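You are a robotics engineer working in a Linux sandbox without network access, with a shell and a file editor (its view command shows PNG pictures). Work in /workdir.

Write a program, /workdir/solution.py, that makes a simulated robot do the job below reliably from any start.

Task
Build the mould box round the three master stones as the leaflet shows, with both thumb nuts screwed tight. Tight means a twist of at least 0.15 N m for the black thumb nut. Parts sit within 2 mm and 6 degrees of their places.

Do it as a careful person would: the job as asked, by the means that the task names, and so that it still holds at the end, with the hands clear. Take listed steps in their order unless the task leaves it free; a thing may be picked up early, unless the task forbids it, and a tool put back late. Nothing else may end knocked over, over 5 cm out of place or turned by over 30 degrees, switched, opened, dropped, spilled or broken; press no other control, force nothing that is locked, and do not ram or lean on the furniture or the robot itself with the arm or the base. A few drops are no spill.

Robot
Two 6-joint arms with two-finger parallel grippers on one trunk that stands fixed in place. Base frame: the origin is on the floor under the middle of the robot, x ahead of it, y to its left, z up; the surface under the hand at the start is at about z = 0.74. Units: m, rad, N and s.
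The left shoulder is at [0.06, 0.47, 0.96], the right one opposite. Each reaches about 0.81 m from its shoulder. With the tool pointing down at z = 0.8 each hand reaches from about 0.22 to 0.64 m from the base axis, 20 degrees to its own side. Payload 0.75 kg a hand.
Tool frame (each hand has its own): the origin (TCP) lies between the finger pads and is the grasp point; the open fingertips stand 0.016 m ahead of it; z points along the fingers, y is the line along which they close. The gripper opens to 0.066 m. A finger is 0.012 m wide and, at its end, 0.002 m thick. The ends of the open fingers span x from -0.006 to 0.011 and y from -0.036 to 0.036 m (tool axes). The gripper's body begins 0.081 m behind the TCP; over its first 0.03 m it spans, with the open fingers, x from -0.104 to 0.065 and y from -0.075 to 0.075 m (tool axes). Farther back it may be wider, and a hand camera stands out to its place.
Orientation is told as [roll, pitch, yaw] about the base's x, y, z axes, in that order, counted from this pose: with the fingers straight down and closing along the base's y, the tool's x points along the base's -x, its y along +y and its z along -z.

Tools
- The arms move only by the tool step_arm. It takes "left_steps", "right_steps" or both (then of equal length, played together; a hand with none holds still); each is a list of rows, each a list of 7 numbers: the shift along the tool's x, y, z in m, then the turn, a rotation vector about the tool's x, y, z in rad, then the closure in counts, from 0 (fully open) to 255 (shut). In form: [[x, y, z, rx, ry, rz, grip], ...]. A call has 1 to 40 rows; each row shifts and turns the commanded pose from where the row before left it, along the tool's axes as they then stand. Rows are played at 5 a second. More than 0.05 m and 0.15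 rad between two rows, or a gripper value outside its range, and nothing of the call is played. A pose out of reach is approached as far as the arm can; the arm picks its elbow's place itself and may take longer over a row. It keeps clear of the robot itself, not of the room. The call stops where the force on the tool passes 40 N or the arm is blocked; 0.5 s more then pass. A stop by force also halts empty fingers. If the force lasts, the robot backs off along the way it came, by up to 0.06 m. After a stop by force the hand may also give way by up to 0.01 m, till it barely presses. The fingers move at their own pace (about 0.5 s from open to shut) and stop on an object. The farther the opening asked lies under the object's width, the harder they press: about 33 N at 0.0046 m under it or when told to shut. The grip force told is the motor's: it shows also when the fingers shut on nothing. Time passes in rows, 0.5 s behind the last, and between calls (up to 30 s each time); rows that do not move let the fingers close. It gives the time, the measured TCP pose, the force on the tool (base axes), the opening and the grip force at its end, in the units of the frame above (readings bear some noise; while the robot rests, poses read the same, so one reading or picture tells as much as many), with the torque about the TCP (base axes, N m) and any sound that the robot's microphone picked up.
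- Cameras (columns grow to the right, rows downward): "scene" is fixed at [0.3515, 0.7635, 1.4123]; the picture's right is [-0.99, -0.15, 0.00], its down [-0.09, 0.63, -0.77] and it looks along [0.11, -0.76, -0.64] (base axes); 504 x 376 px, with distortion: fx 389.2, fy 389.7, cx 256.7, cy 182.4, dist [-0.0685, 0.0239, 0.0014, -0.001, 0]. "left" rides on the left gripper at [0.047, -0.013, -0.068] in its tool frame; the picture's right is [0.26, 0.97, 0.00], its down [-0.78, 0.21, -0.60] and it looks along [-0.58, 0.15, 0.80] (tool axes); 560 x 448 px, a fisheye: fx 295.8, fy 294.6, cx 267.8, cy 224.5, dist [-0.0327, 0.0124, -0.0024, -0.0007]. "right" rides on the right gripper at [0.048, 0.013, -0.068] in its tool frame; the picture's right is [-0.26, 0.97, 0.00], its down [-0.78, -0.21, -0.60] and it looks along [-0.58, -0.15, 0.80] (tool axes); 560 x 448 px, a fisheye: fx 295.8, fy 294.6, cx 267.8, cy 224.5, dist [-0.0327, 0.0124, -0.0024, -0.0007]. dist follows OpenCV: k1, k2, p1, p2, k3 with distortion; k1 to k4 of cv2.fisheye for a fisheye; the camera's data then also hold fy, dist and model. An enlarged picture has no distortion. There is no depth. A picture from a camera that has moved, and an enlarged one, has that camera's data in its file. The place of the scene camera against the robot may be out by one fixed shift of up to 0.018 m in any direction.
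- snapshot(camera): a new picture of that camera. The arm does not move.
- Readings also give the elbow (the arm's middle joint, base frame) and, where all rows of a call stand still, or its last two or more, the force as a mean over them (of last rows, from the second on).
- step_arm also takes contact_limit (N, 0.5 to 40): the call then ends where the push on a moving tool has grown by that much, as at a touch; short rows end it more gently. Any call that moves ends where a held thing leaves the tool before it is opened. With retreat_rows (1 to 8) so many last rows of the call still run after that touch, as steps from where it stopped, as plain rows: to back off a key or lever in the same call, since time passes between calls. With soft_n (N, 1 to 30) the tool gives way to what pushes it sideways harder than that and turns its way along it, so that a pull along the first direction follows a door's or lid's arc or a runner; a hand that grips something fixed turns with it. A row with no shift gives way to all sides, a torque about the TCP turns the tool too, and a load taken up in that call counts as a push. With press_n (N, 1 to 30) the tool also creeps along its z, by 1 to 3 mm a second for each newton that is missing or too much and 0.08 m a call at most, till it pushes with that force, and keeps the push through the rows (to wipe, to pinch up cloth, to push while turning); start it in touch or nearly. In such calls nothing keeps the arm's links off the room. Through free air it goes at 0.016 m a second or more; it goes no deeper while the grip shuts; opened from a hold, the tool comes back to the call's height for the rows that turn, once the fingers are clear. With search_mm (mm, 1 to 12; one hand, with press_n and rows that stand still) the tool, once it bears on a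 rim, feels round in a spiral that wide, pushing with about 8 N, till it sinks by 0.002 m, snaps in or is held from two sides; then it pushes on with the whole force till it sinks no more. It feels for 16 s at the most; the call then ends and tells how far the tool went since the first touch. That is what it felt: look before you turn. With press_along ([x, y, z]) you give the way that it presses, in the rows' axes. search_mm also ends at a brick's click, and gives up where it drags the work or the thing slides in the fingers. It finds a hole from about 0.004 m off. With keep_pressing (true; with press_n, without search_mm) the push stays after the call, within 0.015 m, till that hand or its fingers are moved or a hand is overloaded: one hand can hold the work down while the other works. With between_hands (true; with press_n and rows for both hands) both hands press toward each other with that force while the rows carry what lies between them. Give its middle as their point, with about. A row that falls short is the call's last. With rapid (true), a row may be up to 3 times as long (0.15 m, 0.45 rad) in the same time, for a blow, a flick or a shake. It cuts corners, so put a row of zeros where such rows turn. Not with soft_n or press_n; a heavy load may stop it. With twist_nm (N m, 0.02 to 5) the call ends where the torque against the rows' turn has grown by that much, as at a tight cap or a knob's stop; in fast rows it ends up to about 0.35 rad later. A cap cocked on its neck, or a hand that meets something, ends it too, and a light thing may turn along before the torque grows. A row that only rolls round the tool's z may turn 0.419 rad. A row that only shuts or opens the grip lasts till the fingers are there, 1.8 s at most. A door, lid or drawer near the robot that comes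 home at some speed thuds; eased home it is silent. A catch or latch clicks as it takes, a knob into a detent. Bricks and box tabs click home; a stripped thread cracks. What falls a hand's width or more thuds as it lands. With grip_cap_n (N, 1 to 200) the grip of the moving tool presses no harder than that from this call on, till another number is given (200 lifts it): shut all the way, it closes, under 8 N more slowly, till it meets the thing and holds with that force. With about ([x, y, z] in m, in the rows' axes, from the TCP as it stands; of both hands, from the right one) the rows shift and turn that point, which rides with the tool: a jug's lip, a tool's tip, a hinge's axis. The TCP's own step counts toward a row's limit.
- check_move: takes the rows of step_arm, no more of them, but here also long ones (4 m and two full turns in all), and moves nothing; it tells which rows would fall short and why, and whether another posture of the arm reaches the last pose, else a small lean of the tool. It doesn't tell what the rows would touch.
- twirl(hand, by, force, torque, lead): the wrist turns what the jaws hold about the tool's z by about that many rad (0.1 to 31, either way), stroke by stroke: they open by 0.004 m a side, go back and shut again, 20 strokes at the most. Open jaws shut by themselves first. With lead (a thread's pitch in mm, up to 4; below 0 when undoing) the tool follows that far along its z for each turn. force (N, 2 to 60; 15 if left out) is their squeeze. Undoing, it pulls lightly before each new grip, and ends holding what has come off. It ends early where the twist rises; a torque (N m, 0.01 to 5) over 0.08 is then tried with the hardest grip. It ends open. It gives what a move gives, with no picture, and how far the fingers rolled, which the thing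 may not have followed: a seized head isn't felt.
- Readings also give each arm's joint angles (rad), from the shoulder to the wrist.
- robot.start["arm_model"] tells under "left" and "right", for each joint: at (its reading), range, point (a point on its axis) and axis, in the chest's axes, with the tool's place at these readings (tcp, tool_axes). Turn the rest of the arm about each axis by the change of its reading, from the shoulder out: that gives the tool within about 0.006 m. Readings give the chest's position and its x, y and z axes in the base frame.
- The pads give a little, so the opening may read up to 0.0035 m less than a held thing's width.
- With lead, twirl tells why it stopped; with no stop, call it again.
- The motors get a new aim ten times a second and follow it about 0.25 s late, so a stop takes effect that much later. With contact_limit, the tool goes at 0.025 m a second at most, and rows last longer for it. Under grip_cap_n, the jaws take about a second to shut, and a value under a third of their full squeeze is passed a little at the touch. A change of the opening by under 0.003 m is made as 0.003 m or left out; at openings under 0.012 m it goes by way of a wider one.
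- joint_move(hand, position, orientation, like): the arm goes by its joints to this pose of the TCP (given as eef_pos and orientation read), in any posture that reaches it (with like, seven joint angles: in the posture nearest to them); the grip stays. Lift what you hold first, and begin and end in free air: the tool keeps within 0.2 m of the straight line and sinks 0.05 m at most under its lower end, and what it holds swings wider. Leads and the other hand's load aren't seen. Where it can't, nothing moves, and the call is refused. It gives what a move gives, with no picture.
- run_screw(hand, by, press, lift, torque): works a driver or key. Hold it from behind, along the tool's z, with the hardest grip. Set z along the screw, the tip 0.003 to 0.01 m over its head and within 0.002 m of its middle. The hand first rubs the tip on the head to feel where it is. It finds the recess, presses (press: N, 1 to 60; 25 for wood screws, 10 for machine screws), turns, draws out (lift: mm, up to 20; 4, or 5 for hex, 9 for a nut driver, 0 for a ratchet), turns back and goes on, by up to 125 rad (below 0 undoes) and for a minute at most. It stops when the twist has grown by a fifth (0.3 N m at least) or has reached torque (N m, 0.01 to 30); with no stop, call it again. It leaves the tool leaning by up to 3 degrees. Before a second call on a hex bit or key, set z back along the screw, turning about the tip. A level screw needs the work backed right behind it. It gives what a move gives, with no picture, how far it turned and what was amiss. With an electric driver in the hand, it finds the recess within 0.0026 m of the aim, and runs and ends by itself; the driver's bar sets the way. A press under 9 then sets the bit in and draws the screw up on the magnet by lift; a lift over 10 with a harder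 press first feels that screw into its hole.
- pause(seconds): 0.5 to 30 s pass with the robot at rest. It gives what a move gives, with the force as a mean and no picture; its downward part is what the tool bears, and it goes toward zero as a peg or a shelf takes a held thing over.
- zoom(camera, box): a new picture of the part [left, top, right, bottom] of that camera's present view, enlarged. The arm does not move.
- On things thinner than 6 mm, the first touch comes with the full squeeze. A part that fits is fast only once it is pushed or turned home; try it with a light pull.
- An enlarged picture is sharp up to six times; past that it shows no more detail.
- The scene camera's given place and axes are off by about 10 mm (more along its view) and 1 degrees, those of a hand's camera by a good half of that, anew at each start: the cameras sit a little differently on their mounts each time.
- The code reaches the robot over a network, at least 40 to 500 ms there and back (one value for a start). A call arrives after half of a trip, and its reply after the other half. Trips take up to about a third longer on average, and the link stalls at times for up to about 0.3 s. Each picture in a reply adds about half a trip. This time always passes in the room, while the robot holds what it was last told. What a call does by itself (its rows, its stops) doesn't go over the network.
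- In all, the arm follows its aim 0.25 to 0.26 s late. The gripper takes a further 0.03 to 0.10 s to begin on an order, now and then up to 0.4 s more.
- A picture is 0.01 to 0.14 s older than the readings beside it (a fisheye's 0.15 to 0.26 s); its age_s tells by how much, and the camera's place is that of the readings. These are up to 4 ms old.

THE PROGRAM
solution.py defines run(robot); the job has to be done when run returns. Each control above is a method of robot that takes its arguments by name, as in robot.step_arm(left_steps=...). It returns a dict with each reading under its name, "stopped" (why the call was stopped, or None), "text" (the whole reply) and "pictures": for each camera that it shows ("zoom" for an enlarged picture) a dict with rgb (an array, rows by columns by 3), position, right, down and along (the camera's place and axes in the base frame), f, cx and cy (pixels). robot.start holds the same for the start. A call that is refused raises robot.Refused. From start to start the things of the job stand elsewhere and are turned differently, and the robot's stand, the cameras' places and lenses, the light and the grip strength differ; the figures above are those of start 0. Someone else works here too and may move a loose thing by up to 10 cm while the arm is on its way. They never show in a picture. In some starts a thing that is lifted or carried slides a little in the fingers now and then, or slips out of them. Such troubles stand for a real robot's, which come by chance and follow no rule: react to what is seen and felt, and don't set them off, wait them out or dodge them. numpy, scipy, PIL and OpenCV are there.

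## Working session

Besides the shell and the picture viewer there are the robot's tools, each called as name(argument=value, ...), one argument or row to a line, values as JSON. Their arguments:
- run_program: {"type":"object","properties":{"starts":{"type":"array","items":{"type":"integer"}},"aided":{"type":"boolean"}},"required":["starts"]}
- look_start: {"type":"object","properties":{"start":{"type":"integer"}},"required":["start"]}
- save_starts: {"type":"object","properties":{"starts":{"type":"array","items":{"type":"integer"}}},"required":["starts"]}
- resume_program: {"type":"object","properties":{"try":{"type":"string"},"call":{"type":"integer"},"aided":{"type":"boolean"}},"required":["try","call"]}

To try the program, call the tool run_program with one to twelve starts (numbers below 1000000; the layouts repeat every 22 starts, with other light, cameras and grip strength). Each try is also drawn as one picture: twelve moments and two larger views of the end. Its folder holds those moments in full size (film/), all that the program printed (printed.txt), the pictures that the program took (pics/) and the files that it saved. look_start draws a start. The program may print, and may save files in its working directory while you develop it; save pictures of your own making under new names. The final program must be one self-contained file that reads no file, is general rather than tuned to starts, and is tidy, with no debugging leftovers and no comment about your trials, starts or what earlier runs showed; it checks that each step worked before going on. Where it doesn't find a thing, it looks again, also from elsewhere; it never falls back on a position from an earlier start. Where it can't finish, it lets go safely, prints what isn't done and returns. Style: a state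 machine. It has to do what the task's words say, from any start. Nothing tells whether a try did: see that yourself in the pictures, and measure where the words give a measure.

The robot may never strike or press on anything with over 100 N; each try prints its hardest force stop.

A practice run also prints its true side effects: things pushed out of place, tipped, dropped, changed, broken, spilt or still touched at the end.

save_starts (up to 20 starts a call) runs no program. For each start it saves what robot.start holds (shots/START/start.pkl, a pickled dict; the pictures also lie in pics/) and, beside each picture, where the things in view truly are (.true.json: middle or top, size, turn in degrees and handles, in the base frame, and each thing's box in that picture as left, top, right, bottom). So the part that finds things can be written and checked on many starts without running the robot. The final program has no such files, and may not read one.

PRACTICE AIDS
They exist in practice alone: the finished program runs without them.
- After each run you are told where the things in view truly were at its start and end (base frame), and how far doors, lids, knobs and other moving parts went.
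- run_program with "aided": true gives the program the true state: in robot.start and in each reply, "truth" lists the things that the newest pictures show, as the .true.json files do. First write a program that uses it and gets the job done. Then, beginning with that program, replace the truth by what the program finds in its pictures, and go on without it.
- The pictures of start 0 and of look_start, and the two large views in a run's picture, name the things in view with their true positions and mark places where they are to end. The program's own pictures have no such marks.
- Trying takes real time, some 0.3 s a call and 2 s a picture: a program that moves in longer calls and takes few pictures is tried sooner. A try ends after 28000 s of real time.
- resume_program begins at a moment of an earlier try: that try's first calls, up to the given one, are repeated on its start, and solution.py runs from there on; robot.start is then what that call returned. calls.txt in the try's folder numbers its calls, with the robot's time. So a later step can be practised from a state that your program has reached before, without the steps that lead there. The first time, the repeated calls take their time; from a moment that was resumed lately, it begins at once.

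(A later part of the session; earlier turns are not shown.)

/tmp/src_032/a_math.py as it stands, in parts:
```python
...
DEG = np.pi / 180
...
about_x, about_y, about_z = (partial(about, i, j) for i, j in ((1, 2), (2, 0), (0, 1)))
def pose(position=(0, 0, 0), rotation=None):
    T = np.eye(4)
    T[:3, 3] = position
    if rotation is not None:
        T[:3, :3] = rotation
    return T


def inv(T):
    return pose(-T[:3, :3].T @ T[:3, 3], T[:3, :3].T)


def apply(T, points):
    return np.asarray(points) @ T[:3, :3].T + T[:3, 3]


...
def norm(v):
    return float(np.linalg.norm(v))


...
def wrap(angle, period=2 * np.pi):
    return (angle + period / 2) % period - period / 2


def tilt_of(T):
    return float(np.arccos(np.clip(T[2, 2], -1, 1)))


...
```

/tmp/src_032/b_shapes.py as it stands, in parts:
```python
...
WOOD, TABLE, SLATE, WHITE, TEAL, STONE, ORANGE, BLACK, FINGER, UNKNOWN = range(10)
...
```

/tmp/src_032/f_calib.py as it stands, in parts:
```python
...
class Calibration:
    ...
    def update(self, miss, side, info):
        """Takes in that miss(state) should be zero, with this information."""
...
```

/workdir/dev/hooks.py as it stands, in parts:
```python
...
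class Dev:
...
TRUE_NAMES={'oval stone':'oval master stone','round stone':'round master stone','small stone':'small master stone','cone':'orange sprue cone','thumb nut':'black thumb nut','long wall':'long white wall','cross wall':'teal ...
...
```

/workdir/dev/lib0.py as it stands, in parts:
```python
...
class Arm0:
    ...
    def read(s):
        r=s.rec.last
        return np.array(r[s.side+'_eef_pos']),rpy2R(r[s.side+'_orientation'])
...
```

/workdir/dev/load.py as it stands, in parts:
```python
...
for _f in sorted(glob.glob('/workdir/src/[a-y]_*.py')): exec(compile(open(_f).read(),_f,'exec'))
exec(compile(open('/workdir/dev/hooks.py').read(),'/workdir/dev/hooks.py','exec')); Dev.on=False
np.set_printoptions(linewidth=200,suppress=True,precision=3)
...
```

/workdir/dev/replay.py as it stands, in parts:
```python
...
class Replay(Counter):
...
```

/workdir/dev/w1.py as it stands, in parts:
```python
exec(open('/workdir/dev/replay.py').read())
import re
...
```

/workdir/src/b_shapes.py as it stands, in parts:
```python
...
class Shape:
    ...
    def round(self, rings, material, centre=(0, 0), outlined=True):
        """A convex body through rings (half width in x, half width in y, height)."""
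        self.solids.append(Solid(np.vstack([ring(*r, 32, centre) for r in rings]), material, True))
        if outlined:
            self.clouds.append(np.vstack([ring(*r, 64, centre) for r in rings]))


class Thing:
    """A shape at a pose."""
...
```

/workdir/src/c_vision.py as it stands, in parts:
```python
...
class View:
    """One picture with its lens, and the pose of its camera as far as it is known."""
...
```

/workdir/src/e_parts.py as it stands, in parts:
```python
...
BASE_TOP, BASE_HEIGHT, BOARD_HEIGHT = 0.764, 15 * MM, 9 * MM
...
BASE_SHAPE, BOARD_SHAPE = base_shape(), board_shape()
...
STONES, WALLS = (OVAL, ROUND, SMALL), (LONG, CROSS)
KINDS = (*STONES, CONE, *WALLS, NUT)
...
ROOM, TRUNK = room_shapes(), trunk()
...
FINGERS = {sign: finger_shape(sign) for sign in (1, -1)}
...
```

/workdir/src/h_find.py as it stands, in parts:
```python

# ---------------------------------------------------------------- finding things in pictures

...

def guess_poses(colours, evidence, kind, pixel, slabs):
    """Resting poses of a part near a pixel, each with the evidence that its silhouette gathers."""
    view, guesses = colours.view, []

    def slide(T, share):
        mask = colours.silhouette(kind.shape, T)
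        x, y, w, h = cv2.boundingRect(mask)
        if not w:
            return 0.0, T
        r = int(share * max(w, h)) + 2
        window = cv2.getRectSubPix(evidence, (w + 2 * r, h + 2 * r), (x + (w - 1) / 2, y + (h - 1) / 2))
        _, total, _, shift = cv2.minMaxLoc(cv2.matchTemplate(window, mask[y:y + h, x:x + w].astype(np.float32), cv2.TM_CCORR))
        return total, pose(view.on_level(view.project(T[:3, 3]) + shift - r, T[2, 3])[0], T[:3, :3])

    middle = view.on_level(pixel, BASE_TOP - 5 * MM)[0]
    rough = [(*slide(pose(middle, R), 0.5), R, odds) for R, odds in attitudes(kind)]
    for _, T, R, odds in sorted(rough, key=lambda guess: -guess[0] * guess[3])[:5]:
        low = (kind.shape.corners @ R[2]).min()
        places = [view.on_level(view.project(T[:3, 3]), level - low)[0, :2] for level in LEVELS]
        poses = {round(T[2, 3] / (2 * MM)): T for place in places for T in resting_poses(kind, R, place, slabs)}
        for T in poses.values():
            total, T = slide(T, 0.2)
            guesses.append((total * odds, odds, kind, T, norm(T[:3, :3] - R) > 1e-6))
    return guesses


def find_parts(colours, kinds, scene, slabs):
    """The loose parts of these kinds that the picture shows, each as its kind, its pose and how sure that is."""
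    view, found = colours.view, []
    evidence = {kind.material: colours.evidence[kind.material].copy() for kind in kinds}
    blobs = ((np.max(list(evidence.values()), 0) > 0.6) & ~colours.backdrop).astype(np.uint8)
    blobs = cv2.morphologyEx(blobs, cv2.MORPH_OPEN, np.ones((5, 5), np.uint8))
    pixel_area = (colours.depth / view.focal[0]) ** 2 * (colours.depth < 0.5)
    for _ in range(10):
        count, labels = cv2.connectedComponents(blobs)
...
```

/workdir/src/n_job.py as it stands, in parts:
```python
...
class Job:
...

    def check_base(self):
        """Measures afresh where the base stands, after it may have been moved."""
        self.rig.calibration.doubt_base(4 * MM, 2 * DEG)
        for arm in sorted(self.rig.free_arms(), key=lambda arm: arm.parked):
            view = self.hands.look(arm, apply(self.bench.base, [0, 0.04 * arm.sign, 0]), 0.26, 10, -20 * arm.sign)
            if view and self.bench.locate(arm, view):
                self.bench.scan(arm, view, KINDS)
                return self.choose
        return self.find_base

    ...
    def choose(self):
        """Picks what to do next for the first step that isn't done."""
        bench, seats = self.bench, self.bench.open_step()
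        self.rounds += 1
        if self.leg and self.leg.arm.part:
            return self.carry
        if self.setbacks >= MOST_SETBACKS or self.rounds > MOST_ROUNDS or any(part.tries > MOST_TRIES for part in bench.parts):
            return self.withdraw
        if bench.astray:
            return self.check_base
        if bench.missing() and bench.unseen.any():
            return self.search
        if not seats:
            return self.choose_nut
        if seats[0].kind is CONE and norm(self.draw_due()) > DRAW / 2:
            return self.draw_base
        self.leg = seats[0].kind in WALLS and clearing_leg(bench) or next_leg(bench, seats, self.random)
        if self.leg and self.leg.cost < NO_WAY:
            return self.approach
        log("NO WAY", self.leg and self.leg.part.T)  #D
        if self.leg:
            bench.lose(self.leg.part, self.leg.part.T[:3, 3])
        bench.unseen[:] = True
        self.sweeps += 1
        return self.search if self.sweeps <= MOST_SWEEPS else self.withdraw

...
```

```bash
cd /workdir; sleep 200; cat /tmp/reg1.txt /tmp/reg2.txt | grep -c SAME; cat /tmp/reg1.txt /tmp/reg2.txt | grep -v SAME | cut -c1-260
```

```text
193
032_start61 13 DIFF 0.2 0.4 round:(0,-1,-1)t0   ==>  cone:(1,-0,1)t0 round:(0,0,0)t0
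032_start61 19 DIFF 0.4 0.9 cone:(0,1,-0)t0 thumb:(-0,1,-0)t0   ==>  cone:(0,1,-0)t0 cone:(3,0,-0)t0 thumb:(-0,1,-0)t0
032_start61 22 DIFF 0.1 0.3 cone:(0,1,-0)t0   ==>  cone:(0,1,-0)t0 cone:(3,0,-0)t0
032_start61 46 DIFF 0.1 0.3 cone:(2,3,-1)t0   ==>  cone:(1,-0,1)t0 cone:(2,3,-1)t0
032_start61 56 DIFF 0.2 0.5 cone:(2,1,-1)t0 thumb:(-1,1,-1)t26 thumb:(0,1,-0)t0   ==>  cone:(-1,0,1)t0 thumb:(-0,1,0)t0 thumb:(-1,1,-1)t26
032_start61 75 DIFF 0.1 0.2 cone:(13,-10,-17)t96   ==>  cone:(1,-1,1)t0
032_start61 161 DIFF 0.4 0.9 oval :(-1,-1,-0)t0 round:(-1,-2,-1)t1   ==>  oval :(-1,-1,-0)t0 round:(-0,1,1)t1
032_start61 298 DIFF 0.0 0.2 cone:(12,-11,-15)t93   ==>  cone:(0,0,1)t0
032_start61 304 DIFF 0.0 0.2 cone:(15,-5,-17)t98   ==>  cone:(1,-0,1)t0
032_start61 307 DIFF 0.0 0.2    ==>  cone:(1,-0,1)t0
032_start61 310 DIFF 0.0 0.2 cone:(1,-0,0)t0   ==>  cone:(8,-5,-9)t0
032_start61 313 DIFF 0.1 0.2 cone:(14,-6,-17)t102   ==>  cone:(0,0,1)t0
032_start44 19 DIFF 0.1 0.4 cone:(-0,0,0)t0 cone:(0,-0,0)t0 cone:(0,1,-0)t0 thumb:(2,0,-1)t0   ==>  cone:(-0,0,0)t0 cone:(0,-0,0)t0 cone:(0,1,-0)t0 thumb:(-0,1,1)t0
032_start44 60 DIFF 0.5 1.0 small:(0,1,-2)t0 small:(23,101,-1)t0   ==>  small:(0,2,-2)t0
032_start44 136 DIFF 0.1 0.4 cone:(-0,0,0)t1 cone:(1,0,1)t0   ==>  cone:(-0,1,1)t0 cone:(1,0,1)t0 cone:(10,-7,-9)t79
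032_start46 13 DIFF 0.2 0.6 cone:(1,-1,1)t0 small:(1,1,0)t22   ==>  cone:(-0,0,2)t0 small:(1,1,0)t22
032_start46 16 DIFF 0.4 0.9 cone:(-0,1,-0)t0 cone:(0,2,-0)t0 small:(-0,-1,-1)t18 thumb:(0,0,-1)t24 thumb:(0,2,-1)t0   ==>  cone:(-0,1,-0)t0 cone:(-1,0,1)t0 small:(-0,-1,-1)t18 thumb:(-1,1,0)t0 thumb:(0,0,-1)t26
032_start46 32 DIFF 0.0 0.2 thumb:(1,-1,0)t28   ==>  cone:(-1,-1,1)t0 thumb:(1,-1,0)t28
032_start46 35 DIFF 0.4 1.0 oval :(-0,-2,-1)t0 small:(-1,1,-1)t16 thumb:(0,1,-1)t23   ==>  oval :(-0,-2,-1)t0 small:(-1,1,-1)t16 thumb:(1,-3,2)t28
032_start46 131 DIFF 0.1 0.3 cone:(-1,1,0)t0 cone:(-1,1,1)t0   ==>  cone:(-1,1,1)t0 cone:(1,7,4)t0
032_start48 13 DIFF 0.1 0.3 cone:(13,-7,-12)t85 round:(0,-5,-1)t0   ==>  cone:(0,0,1)t0 small:(48,-330,-1)t0
032_start48 16 DIFF 0.4 0.9 cone:(-0,1,0)t0 cone:(2,2,-0)t0 small:(-1,0,-2)t13 thumb:(0,2,-1)t0   ==>  cone:(-0,1,0)t0 cone:(-1,-0,1)t0 cone:(1,1,1)t0 small:(-1,0,-2)t13 thumb:(0,2,-1)t0
032_start48 32 DIFF 0.2 0.5 cone:(10,15,-11)t79 small:(-0,1,-1)t19   ==>  cone:(-1,-2,2)t0 small:(-1,4,-3)t18
032_start48 119 DIFF 0.4 0.6 oval :(-0,-0,-0)t0 round:(-0,-4,-1)t0   ==>  oval :(-0,-1,-0)t0 round:(-0,9,3)t1
032_start48 178 DIFF 0.1 0.3 cone:(14,4,-12)t83   ==>  cone:(-0,0,1)t0
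032_start48 207 DIFF 0.0 0.2 cone:(1,2,0)t0 cone:(3,1,-0)t0   ==>  cone:(-0,2,2)t0 cone:(1,2,0)t0
032_start50 13 DIFF 0.2 0.5 small:(0,0,0)t21   ==>  small:(-0,-2,-2)t20
032_start50 16 DIFF 0.4 0.9 cone:(-0,0,0)t0 cone:(1,2,-0)t0 cone:(4,17,-1)t77 small:(-0,-1,-1)t15 thumb:(-1,-0,-0)t0   ==>  cone:(-0,0,-0)t0 cone:(-1,1,1)t0 cone:(13,21,-5)t63 small:(-0,-1,-1)t15 thumb:(-1,-0,-0)t0
032_start50 32 DIFF 0.2 0.5 cone:(-0,1,0)t0 thumb:(-1,2,-0)t0   ==>  cone:(0,-3,2)t0 thumb:(-0,0,1)t0
032_start50 35 DIFF 0.4 1.1 cone:(0,3,0)t0 round:(-0,-2,-1)t0 small:(-0,1,-1)t14 thumb:(-0,1,-0)t0   ==>  cone:(-0,0,0)t0 round:(-0,-2,-1)t0 small:(-0,1,-1)t14 thumb:(-0,1,-0)t0
032_start50 63 DIFF 0.4 0.8 oval :(-0,-0,-1)t0   ==>  round:(-0,-2,-4)t8 small:(32,-68,12)t0
032_start51 16 DIFF 0.4 0.9 small:(-1,-1,-1)t0 thumb:(-0,1,2)t0 thumb:(0,-0,-0)t0   ==>  small:(-1,-1,-1)t0 thumb:(-0,0,-2)t32 thumb:(0,-0,-0)t0
032_start51 32 DIFF 0.2 0.6 thumb:(-0,0,0)t0 thumb:(1,-2,1)t58   ==>  thumb:(-0,-1,1)t0 thumb:(-1,2,-1)t33
032_start51 44 DIFF 0.5 1.1 oval :(-1,-1,0)t0 round:(1,-2,-0)t20   ==>  oval :(-1,-1,0)t0 round:(6,-4,-3)t19
032_start51 170 DIFF 0.0 0.3 cone:(4,0,-1)t0   ==>  cone:(10,-2,-10)t85
032_start51 198 DIFF 0.0 0.3 cone:(3,1,0)t0   ==>  cone:(0,0,-3)t79
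032_start62 16 DIFF 0.5 1.2 cone:(-0,2,0)t0 oval :(-0,-2,-1)t0 small:(-0,-0,-1)t0 thumb:(1,2,-0)t0   ==>  cone:(-1,-0,2)t0 small:(-0,-0,-1)t0 small:(-1,-227,1)t19 thumb:(-2,-1,2)t0
032_start62 19 DIFF 0.2 0.5 cone:(-1,0,-0)t0 cone:(1,1,-0)t0 thumb:(-0,0,-0)t0 thumb:(-0,1,-0)t0   ==>  cone:(-1,0,-0)t0 cone:(0,1,0)t0 cone:(1,1,0)t0 thumb:(-0,0,-0)t0 thumb:(-0,1,-0)t0
032_start62 32 DIFF 0.1 0.5 small:(-1,3,-2)t0   ==>  small:(-0,1,-0)t0
032_start62 55 DIFF 0.3 0.7 cone:(0,-0,-0)t0 cone:(2,-0,-0)t0 thumb:(-0,-1,0)t0 thumb:(1,-0,-0)t0   ==>  cone:(-0,-0,1)t0 cone:(0,-0,-0)t0 thumb:(-0,-0,1)t0 thumb:(0,-1,0)t0
032_start62 58 DIFF 0.0 0.2    ==>  cone:(-1,0,1)t0
032_start62 61 DIFF 0.0 0.2    ==>  cone:(-0,0,1)t0
032_start62 71 DIFF 0.1 0.3 cone:(1,1,-0)t0 thumb:(-0,0,-0)t0   ==>  cone:(0,1,0)t0 cone:(1,1,0)t0 thumb:(-0,0,-0)t0
032_start62 82 DIFF 0.1 0.2 cone:(2,5,-1)t0   ==>  cone:(0,-1,1)t0 cone:(56,62,-20)t79
032_start62 85 DIFF 0.1 0.2 cone:(1,3,-1)t0 thumb:(0,1,-1)t0   ==>  cone:(0,-1,0)t0 thumb:(0,-3,1)t0
032_start62 209 DIFF 0.1 0.2 cone:(2,0,1)t0   ==>  cone:(1,1,2)t0 cone:(13,-12,-9)t0
032_start62 226 DIFF 0.1 0.3 cone:(9,-7,-13)t100   ==>  cone:(-0,1,3)t0
032_start62 299 DIFF 0.1 0.2 cone:(16,-1,-17)t101   ==>  cone:(1,-1,1)t0
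032_start53 13 DIFF 0.3 0.7 small:(-0,-2,-1)t0 thumb:(2,-1,-1)t0   ==>  small:(0,-1,-0)t0 thumb:(0,-0,1)t0
032_start53 16 DIFF 0.3 0.7 cone:(-0,-1,-0)t0 cone:(-2,-2,5)t100 small:(-1,-1,-1)t0 thumb:(-0,1,-0)t0 thumb:(4,-0,-1)t0   ==>  cone:(-0,-1,-0)t0 cone:(-1,-1,3)t95 small:(-1,-0,-1)t0 thumb:(-0,1,-0)t0 thumb:(5,0,-4)t19
032_start53 19 DIFF 0.2 0.6 cone:(-0,1,2)t72 cone:(1,0,-0)t0 thumb:(-0,1,-0)t0 thumb:(4,-3,-2)t0   ==>  cone:(-0,1,-0)t79 cone:(0,0,1)t0 thumb:(-0,1,-0)t0 thumb:(3,-3,-3)t25
032_start53 22 DIFF 0.1 0.3 cone:(1,0,-0)t0 thumb:(2,-1,-1)t0   ==>  cone:(1,0,0)t0 thumb:(-1,2,2)t0
032_start53 63 DIFF 0.8 1.4 oval :(-1,-1,-0)t0 small:(-1,-4,-1)t0 small:(14,-243,-1)t0   ==>  oval :(-1,-1,-0)t0 oval :(-45,-115,-4)t11
032_start54 13 DIFF 0.2 0.5 small:(2,-2,-1)t0   ==>  cone:(2,0,0)t0 small:(2,-1,-2)t11
032_start54 16 DIFF 0.2 0.6 cone:(1,2,-0)t0 cone:(8,15,-9)t0 thumb:(0,1,0)t0   ==>  cone:(-1,-0,1)t0 cone:(1,3,-0)t0 small:(1,0,-2)t16 thumb:(-1,0,1)t0
032_start54 22 DIFF 0.2 0.7 cone:(1,0,0)t0 thumb:(0,0,0)t0 thumb:(1,0,-1)t0   ==>  cone:(1,0,0)t0 thumb:(-0,0,1)t0 thumb:(0,0,0)t0
032_start54 32 DIFF 0.1 0.5    ==>  small:(3,6,-4)t14
032_start54 46 DIFF 0.1 0.2 cone:(2,-1,0)t0 cone:(2,-1,0)t0 thumb:(1,-1,0)t0   ==>  cone:(1,-0,0)t0 cone:(1,-0,1)t0 thumb:(-1,1,2)t0
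032_start54 49 DIFF 0.2 0.8 cone:(0,0,0)t0 small:(3,-4,-2)t0 thumb:(0,0,-0)t0 thumb:(1,0,-0)t0   ==>  cone:(0,0,-0)t0 small:(1,-2,-2)t16 thumb:(0,0,-0)t0 thumb:(1,0,-0)t0
032_start54 52 DIFF 0.3 0.9 cone:(-0,2,0)t0 cone:(-1,2,0)t0 thumb:(1,2,-1)t0   ==>  cone:(-0,2,0)t0 cone:(-1,2,0)t0 cone:(1,0,0)t0 thumb:(-0,1,0)t0
032_start54 58 DIFF 0.2 0.5 cone:(1,2,0)t0 cone:(1,3,-1)t0   ==>  cone:(-1,1,1)t0 cone:(-1,1,1)t0 round:(268,457,9)t18
032_start54 61 DIFF 0.2 0.6 cone:(-2,-12,-12)t79 thumb:(-0,-0,-0)t0 thumb:(-0,-1,-1)t0   ==>  cone:(-1,-16,-12)t79 thumb:(-0,-0,-0)t0 thumb:(-0,-1,-0)t0
032_start54 67 DIFF 0.3 0.8 small:(2,-2,-2)t0 thumb:(1,3,-1)t0   ==>  cone:(1,0,-0)t0 small:(2,-1,-2)t10
032_start54 70 DIFF 0.1 0.3 cone:(0,1,0)t0 cone:(1,0,-0)t0 thumb:(1,0,-0)t0 thumb:(4,1,-2)t0   ==>  cone:(-0,1,1)t0 cone:(-3,1,2)t0 thumb:(-3,1,2)t0 thumb:(6,1,-5)t21
032_start54 79 DIFF 0.3 0.8 cone:(0,-1,-0)t0 round:(284,445,-3)t20 thumb:(0,1,-0)t0   ==>  cone:(0,-1,-0)t0 small:(1,-3,-3)t0 thumb:(0,1,-0)t0
032_start54 82 DIFF 0.4 0.9 small:(2,-2,-2)t0 thumb:(2,3,-1)t0   ==>  cone:(1,-0,0)t0 small:(2,-1,-1)t0 thumb:(2,2,-1)t0
032_start54 85 DIFF 0.3 0.7 cone:(0,3,-0)t0 small:(2,-1,-1)t0 thumb:(-8,-8,6)t90 thumb:(0,2,-0)t0   ==>  cone:(-0,1,1)t0 small:(2,-1,-3)t12 thumb:(-0,1,1)t0 thumb:(9,10,-3)t28
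032_start54 91 DIFF 0.1 0.3 cone:(0,1,0)t0 thumb:(0,1,-0)t0   ==>  cone:(-1,0,1)t0 thumb:(0,1,-0)t0
032_start54 94 DIFF 0.1 0.4 cone:(-1,1,-0)t0 cone:(-1,1,0)t0 thumb:(-2,1,-1)t0   ==>  cone:(-1,1,-0)t0 cone:(-1,1,0)t0 thumb:(-6,2,1)t0
032_start54 108 DIFF 0.2 0.6 small:(3,1,-2)t0 thumb:(1,3,-1)t0   ==>  cone:(1,1,0)t0 small:(2,1,-2)t0
032_start54 111 DIFF 0.3 0.6 small:(2,-0,-2)t0 thumb:(2,4,-1)t0   ==>  cone:(2,1,0)t0 small:(2,-0,-2)t10 thumb:(-6,-21,6)t90
032_start54 117 DIFF 0.3 0.7 cone:(1,1,-0)t0 small:(2,1,-3)t0 thumb:(0,2,-1)t0   ==>  cone:(1,1,-0)t0 small:(2,1,-2)t0 thumb:(-1,-3,1)t0
032_start54 130 DIFF 0.2 0.6 small:(3,3,-3)t0   ==>  cone:(2,3,0)t0 small:(2,2,-1)t0
032_start54 133 DIFF 0.2 0.6 small:(2,1,-3)t0   ==>  cone:(2,2,-0)t0 small:(2,1,-2)t0
032_start54 136 DIFF 0.1 0.5    ==>  small:(4,6,-4)t12
032_start54 139 DIFF 0.3 0.8 oval :(0,-1,-1)t0   ==>  oval :(0,-1,-1)t0 round:(286,453,-2)t15
032_start54 142 DIFF 0.2 0.5 cone:(1,3,0)t0 small:(2,4,-3)t0   ==>  cone:(2,4,-0)t0 small:(1,2,-2)t0
032_start54 145 DIFF 0.2 0.5 cone:(1,2,-1)t0 small:(1,2,-2)t0   ==>  cone:(0,0,0)t0 small:(1,2,-2)t0
032_start54 167 DIFF 0.1 0.5    ==>  small:(1,3,-2)t0
032_start54 177 DIFF 0.3 0.6 small:(2,9,-3)t14   ==>  small:(1,2,-1)t0
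032_start54 222 DIFF 0.4 0.7 oval :(-1,-1,1)t0 round:(25,364,2)t0   ==>  oval :(-1,-1,1)t0
032_start55 13 DIFF 0.2 0.6 cone:(1,-1,0)t0 small:(-144,184,1)t0   ==>  cone:(-0,0,1)t0 small:(-144,180,0)t0
032_start55 16 DIFF 0.2 0.5 cone:(0,1,0)t0 cone:(0,2,-1)t0   ==>  cone:(-0,0,1)t0 cone:(0,1,-0)t0 cone:(1,-1,1)t0
032_start55 32 DIFF 0.0 0.2 cone:(12,17,-11)t79   ==>  cone:(-1,-2,2)t0
032_start55 35 DIFF 0.4 1.0 oval :(-1,-1,-1)t0 round:(-0,-3,-2)t0   ==>  cone:(1,0,1)t0 oval :(-1,-1,-0)t0 round:(-0,-4,-2)t0
032_start55 44 DIFF 0.7 1.5 oval :(-1,1,0)t0   ==>  oval :(-1,1,0)t0 small:(5,-4,-1)t17
032_start55 510 DIFF 0.1 0.2 thumb:(-1,0,-1)t0 thumb:(-3,2,0)t0   ==>  thumb:(-3,2,1)t0
032_start57 16 DIFF 0.4 1.0 cone:(-0,0,-1)t97 cone:(7,17,-7)t93 small:(0,0,-1)t16 small:(68,-140,2)t0 thumb:(-1,0,-0)t0 thumb:(1,2,-1)t0   ==>  cone:(0,1,0)t79 cone:(8,19,-11)t79 small:(0,0,-0)t14 small:(69,-141,2)t0 thumb:(-0,1,0)t0 thumb:(-1,0,0)t0
032_start57 46 DIFF 0.3 0.9 cone:(-0,0,-0)t79 cone:(0,0,-0)t0 thumb:(-1,0,-0)t0 thumb:(0,0,-0)t0   ==>  cone:(-0,-0,-1)t79 cone:(0,-1,-6)t79 thumb:(-0,0,0)t0 thumb:(-1,0,-0)t0
032_start57 551 DIFF 0.2 0.5 thumb:(0,1,-0)t0 thumb:(1,3,-1)t0   ==>  thumb:(0,1,-0)t0
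032_start60 13 DIFF 0.1 0.4 small:(-0,-6,-2)t0 thumb:(2,3,2)t34   ==>  small:(-0,-3,-1)t0 thumb:(0,-0,-1)t32
032_start60 16 DIFF 0.5 1.1 cone:(1,-0,1)t0 cone:(1,1,0)t0 cone:(1,2,0)t0 small:(2,-5,-2)t0 small:(39,-88,-0)t0 thumb:(0,-2,-2)t29 thumb:(1,3,-1)t0   ==>  cone:(-2,-1,2)t0 cone:(-3,-2,2)t0 cone:(0,-0,1)t0 small:(2,-7,-3)t0 thumb:(-2,-1,2)t0 thumb:(0,-2,-2)t31
032_start60 132 DIFF 0.1 0.3 cone:(-0,4,0)t0 thumb:(-1,2,-1)t31   ==>  cone:(0,3,1)t0 thumb:(-0,1,2)t36
032_start60 137 DIFF 0.1 0.2 cone:(2,-2,-2)t0 cone:(2,0,-0)t0   ==>  cone:(1,3,0)t0 cone:(2,1,0)t0
032_start60 239 DIFF 0.1 0.2 cone:(-2,-4,4)t79   ==>  cone:(1,1,0)t0
```

```bash
cd /workdir; cat src/l_plan.py
```

```text
# ---------------------------------------------------------------- planning

SURE_GAP, LEAST_GAP = 8 * MM, 2 * MM
LEG_COST, SEAT_COST, NO_WAY = 2.0, 1.5, 1e3


def natural(arm, position, lean=0.0, turn=0.0):
    """A tool pose that leans away from the shoulder, or in a direction turned from that."""
    return pose(position, about_z(heading(np.asarray(position) - arm.link.shoulder) + turn) @ about_y(-lean) @ TOOL_DOWN)


def raised(tools, height):
    """Tool poses lifted as nearly upward as the open fingers allow."""
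    closing = tools[..., :3, 1]
    lifted = tools.copy()
    lifted[..., :3, 3] += height * unit(Z - closing * closing[..., 2:])
    return lifted


def hold_costs(arm, kind, T, holds, things):
    """What it costs an arm to take or set down a part at T, for each hold and each turn that leaves it alike."""
    tools = (T @ kind.turns)[None] @ holds[:, None]
    cost = ramp(np.abs(tools[..., 2, 1]), 0, 0.65) + ramp(-tools[..., 2, 2], 0.75, 0.35)
    for height, weight in ((0, 1), (0.05, 0.2)):
        cost = cost + weight * arm.link.strain(arm.joints_for(raised(tools, height)))
    open_ = np.isfinite(cost)
    balls = hand_balls(kind.opening)
    gap = np.min([gaps(carry(raised(tools[open_], height), balls), things) for height in (0, 0.01, 0.022, 0.04)], 0)
    gap[:, balls[:, 2] > 10 * MM] += 3 * MM
    cost[open_] += 2 * ramp(gap.min(1), SURE_GAP, LEAST_GAP)
    own = gaps(carry(shifted(holds, Z), BODY_BALLS), [Thing(kind.shape, pose(Z))]).min(1)
    return cost + ramp(own, SURE_GAP, LEAST_GAP)[:, None]


class Station:
    """A pose at which a part can rest among some things, with what each hold of each arm costs there."""

    def __init__(self, bench, kind, T, things, seat=None):
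        self.T, self.seat = T, seat
        self.tables = np.array([hold_costs(arm, kind, T, kind.holds, things) for arm in bench.rig.arms])
        self.costs = self.tables.min(2)


def station_of(bench, part):
    return Station(bench, part.kind, part.T, bench.things([part]), part.seat)


def seat_station(bench, seat):
    """A seat as a station; a hold that is askew won't do there."""
    station = Station(bench, seat.kind, bench.seat_pose(seat), bench.things([bench.occupant(seat)]), seat)
    station.costs[:, np.abs(seat.kind.holds[:, 2, 1]) > 0.01] = np.inf
    return station


def free_spots(bench, kind):
    """Stations at which a part can be laid on the board between the base and the robot."""
    if kind in WALLS:
        return []
    if kind is CONE:
        turns = [about_z(angle * DEG) @ about_y(79 * DEG) for angle in range(0, 360, 45)]
    else:
        turns = [about_z(angle * DEG) for angle in ((0,) if kind.round else (0, 30, 60, 90, 120, 150))]
    things, spots = bench.things(), []
    for y, R in product((0, 0.04, 0.08, 0.12, 0.16, 0.31, 0.36, -0.04, -0.08, -0.12, -0.16, -0.22, -0.3), turns):
        T = resting_poses(kind, bench.board[:3, :3] @ R, apply(bench.board, [-0.132, y, 0])[:2], bench.slabs()[:1])[0]
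        if gaps(carry(shifted(T, 12 * MM * Z), load_balls(kind, pose())), things).min() > 6 * MM:
            spots.append(Station(bench, kind, T, things))
    return spots


class Leg:
    """One carry: the arm, the part, the tool's pose on the part, the part's pose as taken, and where it goes."""

    def __init__(self, arm, part, hold, start, source, station, cost):
        self.arm, self.part, self.hold, self.start = arm, part, hold, start
        self.source, self.station, self.cost = source, station, cost
        self.goal, self.setbacks = None, 0


def first_leg(bench, part, start, goal, stops, hold_cost):
    """The first carry of the cheapest chain from one station to another, with the cost of the whole chain."""
    stations = [start, goal] + [stop for stop in stops if stop.seat is None or stop.seat is not goal.seat]
    costs = np.array([station.costs for station in stations])
    legs = costs[:, None] + costs[None] + hold_cost
    links = legs.min((2, 3)) + LEG_COST + SEAT_COST * np.array([station.seat is not None for station in stations])
    rest = np.where(np.arange(len(stations)) == 1, 0, np.inf)
    for _ in range(3):
        rest = np.minimum(rest, (links + rest).min(1))
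    total = links[0] + rest
    stop = 1 + total[1:].argmin()
    arm, hold = np.unravel_index(legs[0, stop].argmin(), legs.shape[2:])
    taken = start.T @ part.kind.turns[start.tables[arm, hold].argmin()]
    return Leg(bench.rig.arms[arm], part, part.kind.holds[hold], taken, start, stations[stop], min(total[stop], NO_WAY))


def next_leg(bench, seats, random):
    """Shares the parts out among the seats of a step and gives the carry to do now, the hardest first."""
    due = []
    for kind in dict.fromkeys(seat.kind for seat in seats if not bench.occupant(seat)):
        own = [seat for seat in seats if seat.kind is kind and not (kind is NUT and bench.occupant(seat))]
        parts = [part for part in bench.of_kind(kind) if part.T is not None and not (kind is NUT and part.seat)]
        goals = [seat_station(bench, seat) for seat in own]
        spots, legs, costs = None, {}, np.zeros((len(parts), len(own)))
        for i, part in enumerate(parts):
            start = station_of(bench, part)
            bias = kind.hold_costs + random.random((2, len(kind.holds))) * min(0.7 * part.tries, 3)
            for j, goal in enumerate(goals):
                if part.seat is not goal.seat:
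                    legs[i, j] = first_leg(bench, part, start, goal, [], bias)
                    if legs[i, j].cost > 7:
                        spots = free_spots(bench, kind) if spots is None else spots
                        stops = [stop for stop in goals if kind is not NUT and bench.is_free(stop.seat, part)]
                        legs[i, j] = first_leg(bench, part, start, goal, spots + stops, bias)
                    if not bench.occupant(goal.seat) and not bench.is_free(goal.seat, part):
                        legs[i, j].cost = NO_WAY
                    costs[i, j] = legs[i, j].cost
        log("costs", kind.name, costs)  #D
        due += [legs[i, j] for i, j in zip(*linear_sum_assignment(costs)) if not bench.occupant(own[j])]
    return max(due, key=lambda leg: leg.cost * (leg.cost < NO_WAY), default=None)


def clearing_leg(bench):
    """A carry that takes a nut from where the walls, once in place, would keep the hands off it; or None."""
    walls = [part for part in bench.parts if part.kind in WALLS]
    built = [Thing(seat.kind.shape, bench.seat_pose(seat)) for step in bench.steps for seat in step if seat.kind in WALLS]
    for nut in bench.of_kind(NUT):
        def cost_then(T):
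            return (Station(bench, NUT, T, bench.things([nut, *walls]) + built).costs + NUT.hold_costs).min()

        if nut.T is not None and not nut.seat and cost_then(nut.T) > 4:
            start = station_of(bench, nut)
            legs = [first_leg(bench, nut, start, spot, [], NUT.hold_costs + cost_then(spot.T)) for spot in free_spots(bench, NUT)]
            leg = min(legs, key=lambda leg: leg.cost, default=None)
            if leg and leg.cost < min(cost_then(nut.T) + LEG_COST, NO_WAY):
                return leg
    return None


# Twists beyond that of a nut that runs freely, the turn for which it is sure to run freely, and one that it never needs.
FIRM_TWIST, AMPLE_TWIST = 0.16, 0.3
FREE_TURN, MOST_TURN = 5.6 * 2 * np.pi, 9 * 2 * np.pi


class Stroke:
    """A clockwise turn of a nut: the arm, the tool's poses in the frame of the nut's seat, and what repeating it has done."""

    def __init__(self, arm, nut, first, sweep):
        self.arm, self.nut, self.home = arm, nut, nut.T[:3, 3]
        angles, self.step = np.linspace(0, sweep, int(sweep / (7 * DEG)) + 2, retstep=True)
        self.tools = np.array([pose(-3 * MM * Z, R) @ first for R in about_z(-angles)])
        self.turned, self.crept, self.free_twists, self.peaks = 0.0, np.zeros(3), [0.03] * 3, []

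    def poses(self, place):
        """The tool's poses on a nut at its place; they bear down a little, and take back what the base has crept."""
        self.crept = (place[:3, 3] - self.home) * [1, 1, 0]
        shift = -self.crept * min(0.4, 2 * MM / (norm(self.crept) + 1e-9)) - MM * Z
        return np.array([shifted(place @ tool, share * shift) for tool, share in zip(self.tools, np.linspace(0, 1, len(self.tools)))])

    def note(self, steps, twists):
        """Takes in how far a stroke went and what it felt."""
        peak = max(twists) - np.median(self.free_twists)
        self.peaks = self.peaks + [peak] if peak > FIRM_TWIST else []
        self.turned += steps * self.step
        self.nut.turned += steps * self.step
        if self.nut.turned < FREE_TURN and not self.peaks:
            self.free_twists += twists

    def held_firm(self):
        """Whether the nut has withstood an ample twist on a second try, or the fingers have slipped round it again and again."""
        return len(self.peaks) >= 4 or max(self.peaks[1:], default=0) > AMPLE_TWIST

    def is_spent(self):
        """Whether the nut should have been tight long since, or the base has crept so far that another stroke may suit it better."""
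        return self.turned > MOST_TURN or norm(self.crept) > 9 * MM and not self.peaks


def best_stroke(bench, nut):
    """The longest stroke on a nut that comes easily to either arm."""
    T = shifted(bench.seat_pose(nut.seat), -3 * MM * Z)
    tables, best = Station(bench, NUT, T, bench.things([nut])).tables, (-np.inf, None)
    for arm, table in zip(bench.rig.arms, tables):
        for hold, costs in zip(NUT.holds, table):
            q = arm.joints_for(T @ NUT.turns @ hold)
            for first in np.flatnonzero(np.isfinite(costs)):
                turns = (first - np.arange(19)) % len(costs)
                smooth = np.isfinite(costs[turns[1:]]) & (np.abs(np.diff(q[turns], axis=0)).max(1) < 0.4)
                for count in range(3, 1 + np.r_[smooth, False].argmin()):
                    met = costs[turns[:count + 1]]
                    merit = np.log(count) - 0.3 * met.mean() - 0.1 * met.max() - abs(hold[0, 2])
                    if merit > best[0]:
                        best = merit, (arm, nut, NUT.turns[first] @ hold, 10 * count * DEG)
    if best[1] is None:
        raise Setback("no hand has room to turn the nut")
    return Stroke(*best[1])


def eased(start, goal):
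    """Joint readings along a straight way that begins and ends slowly."""
    count = int(np.abs((goal - start) / [0.07, 0.07, 0.09, 0.13, 0.13, 0.13]).max() * 1.4) + 1
    share = np.arange(1, count + 1) / count
    return start + (goal - start) * (share - 0.45 * np.sin(2 * np.pi * share) / (2 * np.pi))[:, None]


def free_path(arm, goal, things, other):
    """Joint readings from here to the goal that clear everything, with the shoulder raised as far as it takes."""
    balls = hand_balls(max(arm.width, arm.opening))
    if arm.part:
        balls = np.vstack([balls, load_balls(arm.part.kind, arm.grip)])
    limbs = limb_balls(other.link, other.q, other.width)
    if other.part:
        limbs = np.vstack([limbs, carry(other.tool, load_balls(other.part.kind, other.grip))])

    def clearance(path):
        tools = np.array([arm.pose_at(q) for q in path])
        near = [ball_gap(limb_balls(arm.link, q, arm.width), limbs) - 0.01 for q in path[::3]]
        return min(gaps(carry(tools, balls), things).min(), *near)

    due = min(0.016, clearance([arm.q]) - MM, clearance([goal]) - MM)
    best = -np.inf, None
    for before, after in ((0, 0), (0.07, 0.07), (0.14, 0.14), (0.22, 0.22), (0.35, 0.15), (0.15, 0.35), (0.4, 0.4)):
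        corners = [arm.q, arm.q - before * np.eye(6)[1], goal - after * np.eye(6)[1], goal]
        path = np.vstack([eased(a, b) for a, b in zip(corners, corners[1:]) if a is arm.q or norm(a - b)])
        gap = clearance(np.vstack([path, (path[1:] + path[:-1]) / 2]))
        if gap >= due:
            return path
        best = max(best, (gap, path), key=lambda each: each[0])
    return best[1] if best[0] > min(due, 3 * MM) else None


SIGHT_LINE = about_y(-12 * DEG) @ Z
WISHES = np.array(list(product(np.arange(-25, 51, 12.5), np.arange(-80, 81, 20)))) * DEG


def vantages(arm, point, distance, things):
    """Tool poses, one for each lean and turn, whose camera has a point in view; and what they cost."""
    offset = arm.nominal_mount[:3, 3] + SIGHT_LINE * distance
    tools = np.array([natural(arm, point, *wish) @ pose(-offset) for wish in WISHES])
    room = gaps(carry(tools, hand_balls(FULL_OPENING)), things).min(1)
    return tools, arm.link.strain(arm.joints_for(tools)) + ramp(room, 0.019, 0.012)


def vantage(arm, point, distance, things, lean=0.0, turn=0.0):
    """A tool pose whose camera has a clear view of a point, leaning and turned about as wished; or None."""
    tools, cost = vantages(arm, point, distance, things)
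    cost += (((WISHES - [lean, turn]) / [0.3, 0.6]) ** 2).sum(1)
    return tools[cost.argmin()] if np.isfinite(cost.min()) else None


def side_view(arm, kind, T, things, limbs):
    """A tool pose whose camera sees the face of a wall at T, with the other arm's limbs out of the way; or None."""
    tools, cost = map(np.concatenate, zip(*(vantages(arm, T[:3, 3], distance, things) for distance in (0.25, 0.32))))
    corners = apply(T, box_corners(-kind.half, kind.half))
    for i in np.flatnonzero(np.isfinite(cost)):
        eye = apply(tools[i], arm.nominal_mount[:3, 3])
        hidden = [ball_gap(np.c_[np.linspace(corner, eye, 20), np.zeros(20)], limbs) < 0 for corner in corners]
        cost[i] += 6 * (1 - abs(unit(T[:3, 3] - eye) @ T[:3, 1])) + 5 * norm(T[:3, 3] - eye) + 3 * np.mean(hidden)
        cost[i] += ramp(ball_gap(limb_balls(arm.link, arm.joints_for(tools[i]), FULL_OPENING), limbs), 0.07, 0.04)
    return tools[cost.argmin()] if np.isfinite(cost.min()) else None
```

```bash
cd /workdir; cat > dev/cap.py <<'E'
# captures the finder's inputs, with the true places, from aided runs
import sys,glob,os
for _f in sorted(glob.glob('/tmp/src_032/[a-y]_*.py')): exec(compile(open(_f).read(),_f,'exec'))
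exec(compile(open('/workdir/dev/hooks.py').read(),'hooks','exec')); Dev.on=False
exec(open('/workdir/dev/replay.py').read().split('\n',1)[1])
def keep(*a): pass
def log(*a): pass
cv2.setNumThreads(1)
names={id(k.shape):k.name for k in KINDS}; names.update({id(BASE_SHAPE):'base',id(BOARD_SHAPE):'board',id(ROOM[0].shape):'r0',id(ROOM[1].shape):'r1',id(TRUNK.shape):'trunk',id(FINGERS[1]):'f1',id(FINGERS[-1]):'f-1'})
_C=Colours; _fp=find_parts; LAST=[]; OUT=[]
def Colours(view,scene,board,limbs):
    LAST[:]=[view,scene,board,limbs]; return _C(view,scene,board,limbs)
def find_parts(colours,kinds,scene,slabs):
    view,sc,board,limbs=LAST
    tr=[x for c in range(Dev.call,max(Dev.call-400,0),-1) if c in R.r for x in (R.r[c][2].get('truth') or [])]
    base=[x for x in tr if 'base' in x['name']][0]
    B=pose([*base['centre'][:2],BASE_TOP],about_z(wrap(base['yaw']*DEG,np.pi/2)))
    now=[dict(x,at=apply(job.bench.base@inv(B),x['centre'])) for x in R.r[Dev.call][2].get('truth') or []]
    pic=list(R.r[Dev.call][2]['pictures'].values())[0]
    OUT.append(dict(run=run,call=Dev.call,st=st,pic=pic,file=R.pic[Dev.call],cam=view.cam,scene=[(names[id(t.shape)],t.T) for t in sc],board=board,limbs=limbs,kinds=[k.name for k in kinds],slabs=[t.T for t in slabs],truth=now))
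    return _fp(colours,kinds,scene,slabs)
for run in sys.argv[2:]:
    R=Replay(run)
    for f in sorted(glob.glob(R.dir+'/ck/*')):
        c,st=os.path.basename(f)[:-4].split('_',1)
        if st not in('survey','search','approach','check_base'): continue
        job=R.job(int(c),st)
        if st=='approach' and job.leg.part.kind in WALLS: continue
        try: getattr(job,st)()
        except Exception as e: print(run,c,'EXC',repr(e)[:80])
pickle.dump(OUT,open(sys.argv[1],'wb'))
E
cat > dev/reg.py <<'E'
# usage: reg.py tag half [variant file]
import sys
exec(open('/workdir/dev/load.py').read()); cv2.setNumThreads(1)
if len(sys.argv)>3: exec(open(sys.argv[3]).read())
shapes={k.name:k.shape for k in KINDS}; shapes.update({'base':BASE_SHAPE,'board':BOARD_SHAPE,'r0':ROOM[0].shape,'r1':ROOM[1].shape,'trunk':TRUNK.shape,'f1':FINGERS[1],'f-1':FINGERS[-1]})
nk={k.name:k for k in KINDS}
def setup(x):
    view=View(dict(x['pic'],rgb=cv2.imread(x['file'])[...,::-1]),x['cam']); sc=[Thing(shapes[n],T) for n,T in x['scene']]
    return Colours(view,sc,x['board'],x['limbs']),{nk[n] for n in x['kinds']},sc,[Thing(BOARD_SHAPE,x['slabs'][0]),Thing(BASE_SHAPE,x['slabs'][1])]
def judge(x,k,T,s):
    own=[t for t in x['truth'] if t['name']==TRUE_NAMES[k.name]]
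    if not own: return (k.name,99,np.zeros(3),0,0,s)
    t=min(own,key=lambda t:norm(t['at']-T[:3,3])); d=(T[:3,3]-t['at'])*1e3
    return (k.name,norm(d),d,tilt_of(T)/DEG,t['tilt'],s)
if len(sys.argv)>2:
    out={}
    for x in pickle.load(open('/tmp/cap%s.pkl'%sys.argv[2],'rb')):
        out[x['run'],x['call'],x['st']]=[judge(x,*f) for f in find_parts(*setup(x))]
    pickle.dump(out,open('/tmp/res_%s_%s.pkl'%(sys.argv[1],sys.argv[2]),'wb'))
E
cat > dev/regs.py <<'E'
import sys,pickle,numpy as np
def load(t): return {**pickle.load(open('/tmp/res_%s_1.pkl'%t,'rb')),**pickle.load(open('/tmp/res_%s_2.pkl'%t,'rb'))}
def cls(f):
    n,e,d,t,tt,s=f
    return 'ghost' if e>30 else 'good' if e<6 and (abs(t-tt)<25 or n!='cone' and abs(180-t-tt)<25) else 'off'
for t in [a for a in sys.argv[1:] if a!='-v']:
    r=load(t)
    for near in (0,1):
        print(t,'approach' if near else 'far',{n:[sum(cls(f)==c and f[0].endswith(n) for k,v in r.items() for f in v if (k[2]=='approach')==near) for c in('good','off','ghost')] for n in('stone','cone','nut','wall')})
    if '-v' in sys.argv:
        for k,v in r.items():
            for f in v:
                if cls(f)!='good': print('  ',k,f[0],np.round(f[2]),'t%.0f/%.0f s%.1f'%f[3:])
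E
export OMP_NUM_THREADS=1 OPENBLAS_NUM_THREADS=1; pkill -f dev/reg.py
python dev/cap.py /tmp/cap1.pkl 032_start61 032_start44 032_start46 032_start48 032_start50 032_start51 032_start55 & python dev/cap.py /tmp/cap2.pkl 032_start62 032_start53 032_start54  032_start57 032_start60; wait
python - <<'E'
s=open('/tmp/src_032/h_find.py').read()
open('/tmp/var_bd.py','w').write(s[s.index('def guess_poses'):s.index('def find_parts')])
open('/tmp/var_old.py','w').write(s+'\nROOM[0].shape.solids[0].material=UNKNOWN\n')
E
for v in old bd; do python dev/reg.py $v 1 /tmp/var_$v.py & python dev/reg.py $v 2 /tmp/var_$v.py; wait; done; python dev/regs.py old bd
```

```text
old far {'stone': [108, 1, 7], 'cone': [104, 10, 0], 'nut': [89, 2, 0], 'wall': [0, 0, 0]}
old approach {'stone': [52, 1, 3], 'cone': [46, 6, 0], 'nut': [34, 0, 0], 'wall': [0, 0, 0]}
bd far {'stone': [114, 1, 4], 'cone': [121, 14, 1], 'nut': [88, 2, 0], 'wall': [0, 0, 0]}
bd approach {'stone': [53, 0, 2], 'cone': [48, 5, 0], 'nut': [34, 0, 0], 'wall': [0, 0, 0]}
```

```bash
cd /workdir; export OMP_NUM_THREADS=1 OPENBLAS_NUM_THREADS=1; python dev/reg.py ml 1 & python dev/reg.py ml 2; wait; python dev/regs.py -v bd ml
```

```text
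bd far {'stone': [114, 1, 4], 'cone': [121, 14, 1], 'nut': [88, 2, 0], 'wall': [0, 0, 0]}
bd approach {'stone': [53, 0, 2], 'cone': [48, 5, 0], 'nut': [34, 0, 0], 'wall': [0, 0, 0]}
   ('032_start61', 13, 'survey') cone [12. -3. -9.] t0/0 s3.5
   ('032_start61', 46, 'search') cone [ 8. -5. -9.] t0/0 s4.2
   ('032_start61', 75, 'search') cone [  9.  -6. -10.] t0/0 s4.2
   ('032_start61', 298, 'search') cone [ 9. -8. -9.] t0/0 s4.4
   ('032_start61', 304, 'search') cone [ 9. -3. -9.] t0/0 s3.9
   ('032_start61', 307, 'search') cone [ 9. -1. -9.] t0/0 s3.9
   ('032_start61', 310, 'search') cone [ 8. -5. -9.] t0/0 s4.3
   ('032_start61', 313, 'approach') cone [ 8. -3. -9.] t0/0 s4.1
   ('032_start44', 60, 'approach') small stone [ 26. 105.  -2.] t0/0 s0.7
   ('032_start48', 35, 'survey') round stone [ 157. -191.   -4.] t19/0 s0.6
   ('032_start50', 16, 'survey') cone [ 4. 17. -1.] t77/80 s0.8
   ('032_start51', 16, 'survey') thumb nut [-0.  1.  2.] t0/37 s3.0
   ('032_start51', 142, 'approach') cone [ 6.  1. -0.] t0/0 s5.6
   ('032_start55', 13, 'survey') small stone [-148.  180.    1.] t0/18 s0.8
   ('032_start62', 19, 'survey') cone [12. -3. -9.] t0/0 s3.4
   ('032_start62', 58, 'search') cone [13.  8. -9.] t0/0 s3.8
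   ('032_start62', 71, 'search') cone [11. -0. -9.] t0/0 s3.6
   ('032_start62', 82, 'search') cone [ 54.  61. -20.] t79/0 s1.4
   ('032_start62', 209, 'approach') cone [ 13. -12.  -9.] t0/0 s3.4
   ('032_start62', 299, 'approach') cone [ 12.  -1. -11.] t0/0 s3.3
   ('032_start53', 16, 'survey') thumb nut [-7. -0.  7.] t90/0 s0.9
   ('032_start53', 63, 'approach') small stone [  13. -243.   -1.] t0/0 s0.2
   ('032_start54', 16, 'survey') cone [ 9. 15. -9.] t0/0 s4.6
   ('032_start54', 61, 'search') cone [ -2. -12. -12.] t79/0 s0.5
   ('032_start57', 16, 'survey') small stone [  68. -140.    2.] t0/16 s0.7
   ('032_start57', 16, 'survey') cone [ 7. 17. -7.] t93/0 s3.1
   ('032_start60', 13, 'survey') small stone [-0. -6. -2.] t0/0 s1.5
   ('032_start60', 16, 'survey') small stone [ 39. -88.  -0.] t0/0 s0.5
   ('032_start60', 239, 'approach') cone [-2. -4.  4.] t79/0 s1.8
ml far {'stone': [110, 3, 8], 'cone': [130, 5, 1], 'nut': [83, 6, 0], 'wall': [0, 0, 0]}
ml approach {'stone': [50, 3, 2], 'cone': [48, 6, 0], 'nut': [32, 0, 0], 'wall': [0, 0, 0]}
   ('032_start61', 310, 'search') cone [ 8. -5. -9.] t0/0 s4.3
   ('032_start44', 13, 'survey') small stone [  -8. -157.   -1.] t0/0 s1.8
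   ('032_start44', 136, 'approach') cone [10. -7. -9.] t79/0 s4.4
   ('032_start46', 131, 'approach') cone [1. 7. 4.] t0/0 s3.1
   ('032_start48', 13, 'survey') small stone [  55. -329.   -1.] t0/17 s1.8
   ('032_start48', 35, 'survey') round stone [ 158. -193.   -4.] t20/0 s0.6
   ('032_start48', 119, 'approach') round stone [-0.  9.  3.] t1/0 s2.6
   ('032_start50', 16, 'survey') cone [13. 21. -5.] t63/80 s1.0
   ('032_start50', 63, 'approach') small stone [ 32. -68.  12.] t0/17 s3.7
   ('032_start51', 44, 'approach') round stone [ 6. -4. -3.] t19/20 s3.2
   ('032_start51', 142, 'approach') cone [ 6.  1. -0.] t0/0 s5.5
   ('032_start51', 170, 'approach') cone [ 10.  -2. -10.] t85/0 s2.0
   ('032_start51', 198, 'approach') cone [ 0.  0. -3.] t79/0 s1.4
   ('032_start55', 13, 'survey') small stone [-148.  177.    0.] t0/18 s0.8
   ('032_start55', 44, 'approach') small stone [ 5. -4. -1.] t17/18 s1.2
   ('032_start62', 16, 'survey') small stone [  -1. -227.    1.] t19/0 s2.6
   ('032_start62', 82, 'search') cone [ 56.  62. -20.] t79/0 s1.3
   ('032_start62', 209, 'approach') cone [ 13. -12.  -9.] t0/0 s3.4
   ('032_start53', 16, 'survey') thumb nut [ 5.  0. -4.] t19/0 s1.5
   ('032_start53', 19, 'survey') thumb nut [ 3. -3. -3.] t25/0 s1.0
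   ('032_start53', 63, 'approach') oval stone [ -46. -114.   -4.] t11/0 s1.7
   ('032_start54', 32, 'survey') small stone [ 3.  6. -4.] t14/0 s1.3
   ('032_start54', 58, 'search') round stone [272. 455.   9.] t18/19 s1.2
   ('032_start54', 61, 'search') cone [ -1. -16. -12.] t79/0 s0.6
   ('032_start54', 70, 'search') thumb nut [ 6.  1. -5.] t21/0 s1.2
   ('032_start54', 85, 'search') thumb nut [ 9. 10. -3.] t28/0 s0.8
   ('032_start54', 94, 'search') thumb nut [-6.  2.  1.] t0/0 s1.8
   ('032_start54', 111, 'search') thumb nut [ -6. -21.   6.] t90/0 s0.3
   ('032_start54', 136, 'search') small stone [ 4.  6. -4.] t12/0 s1.2
   ('032_start54', 139, 'search') round stone [289. 451.  -2.] t15/19 s0.9
   ('032_start57', 16, 'survey') small stone [  68. -141.    2.] t0/16 s0.6
   ('032_start57', 16, 'survey') cone [  8.  19. -11.] t79/0 s3.4
   ('032_start57', 46, 'search') cone [ 0. -1. -6.] t79/0 s1.6
   ('032_start60', 16, 'survey') small stone [ 2. -7. -3.] t0/0 s2.5
```

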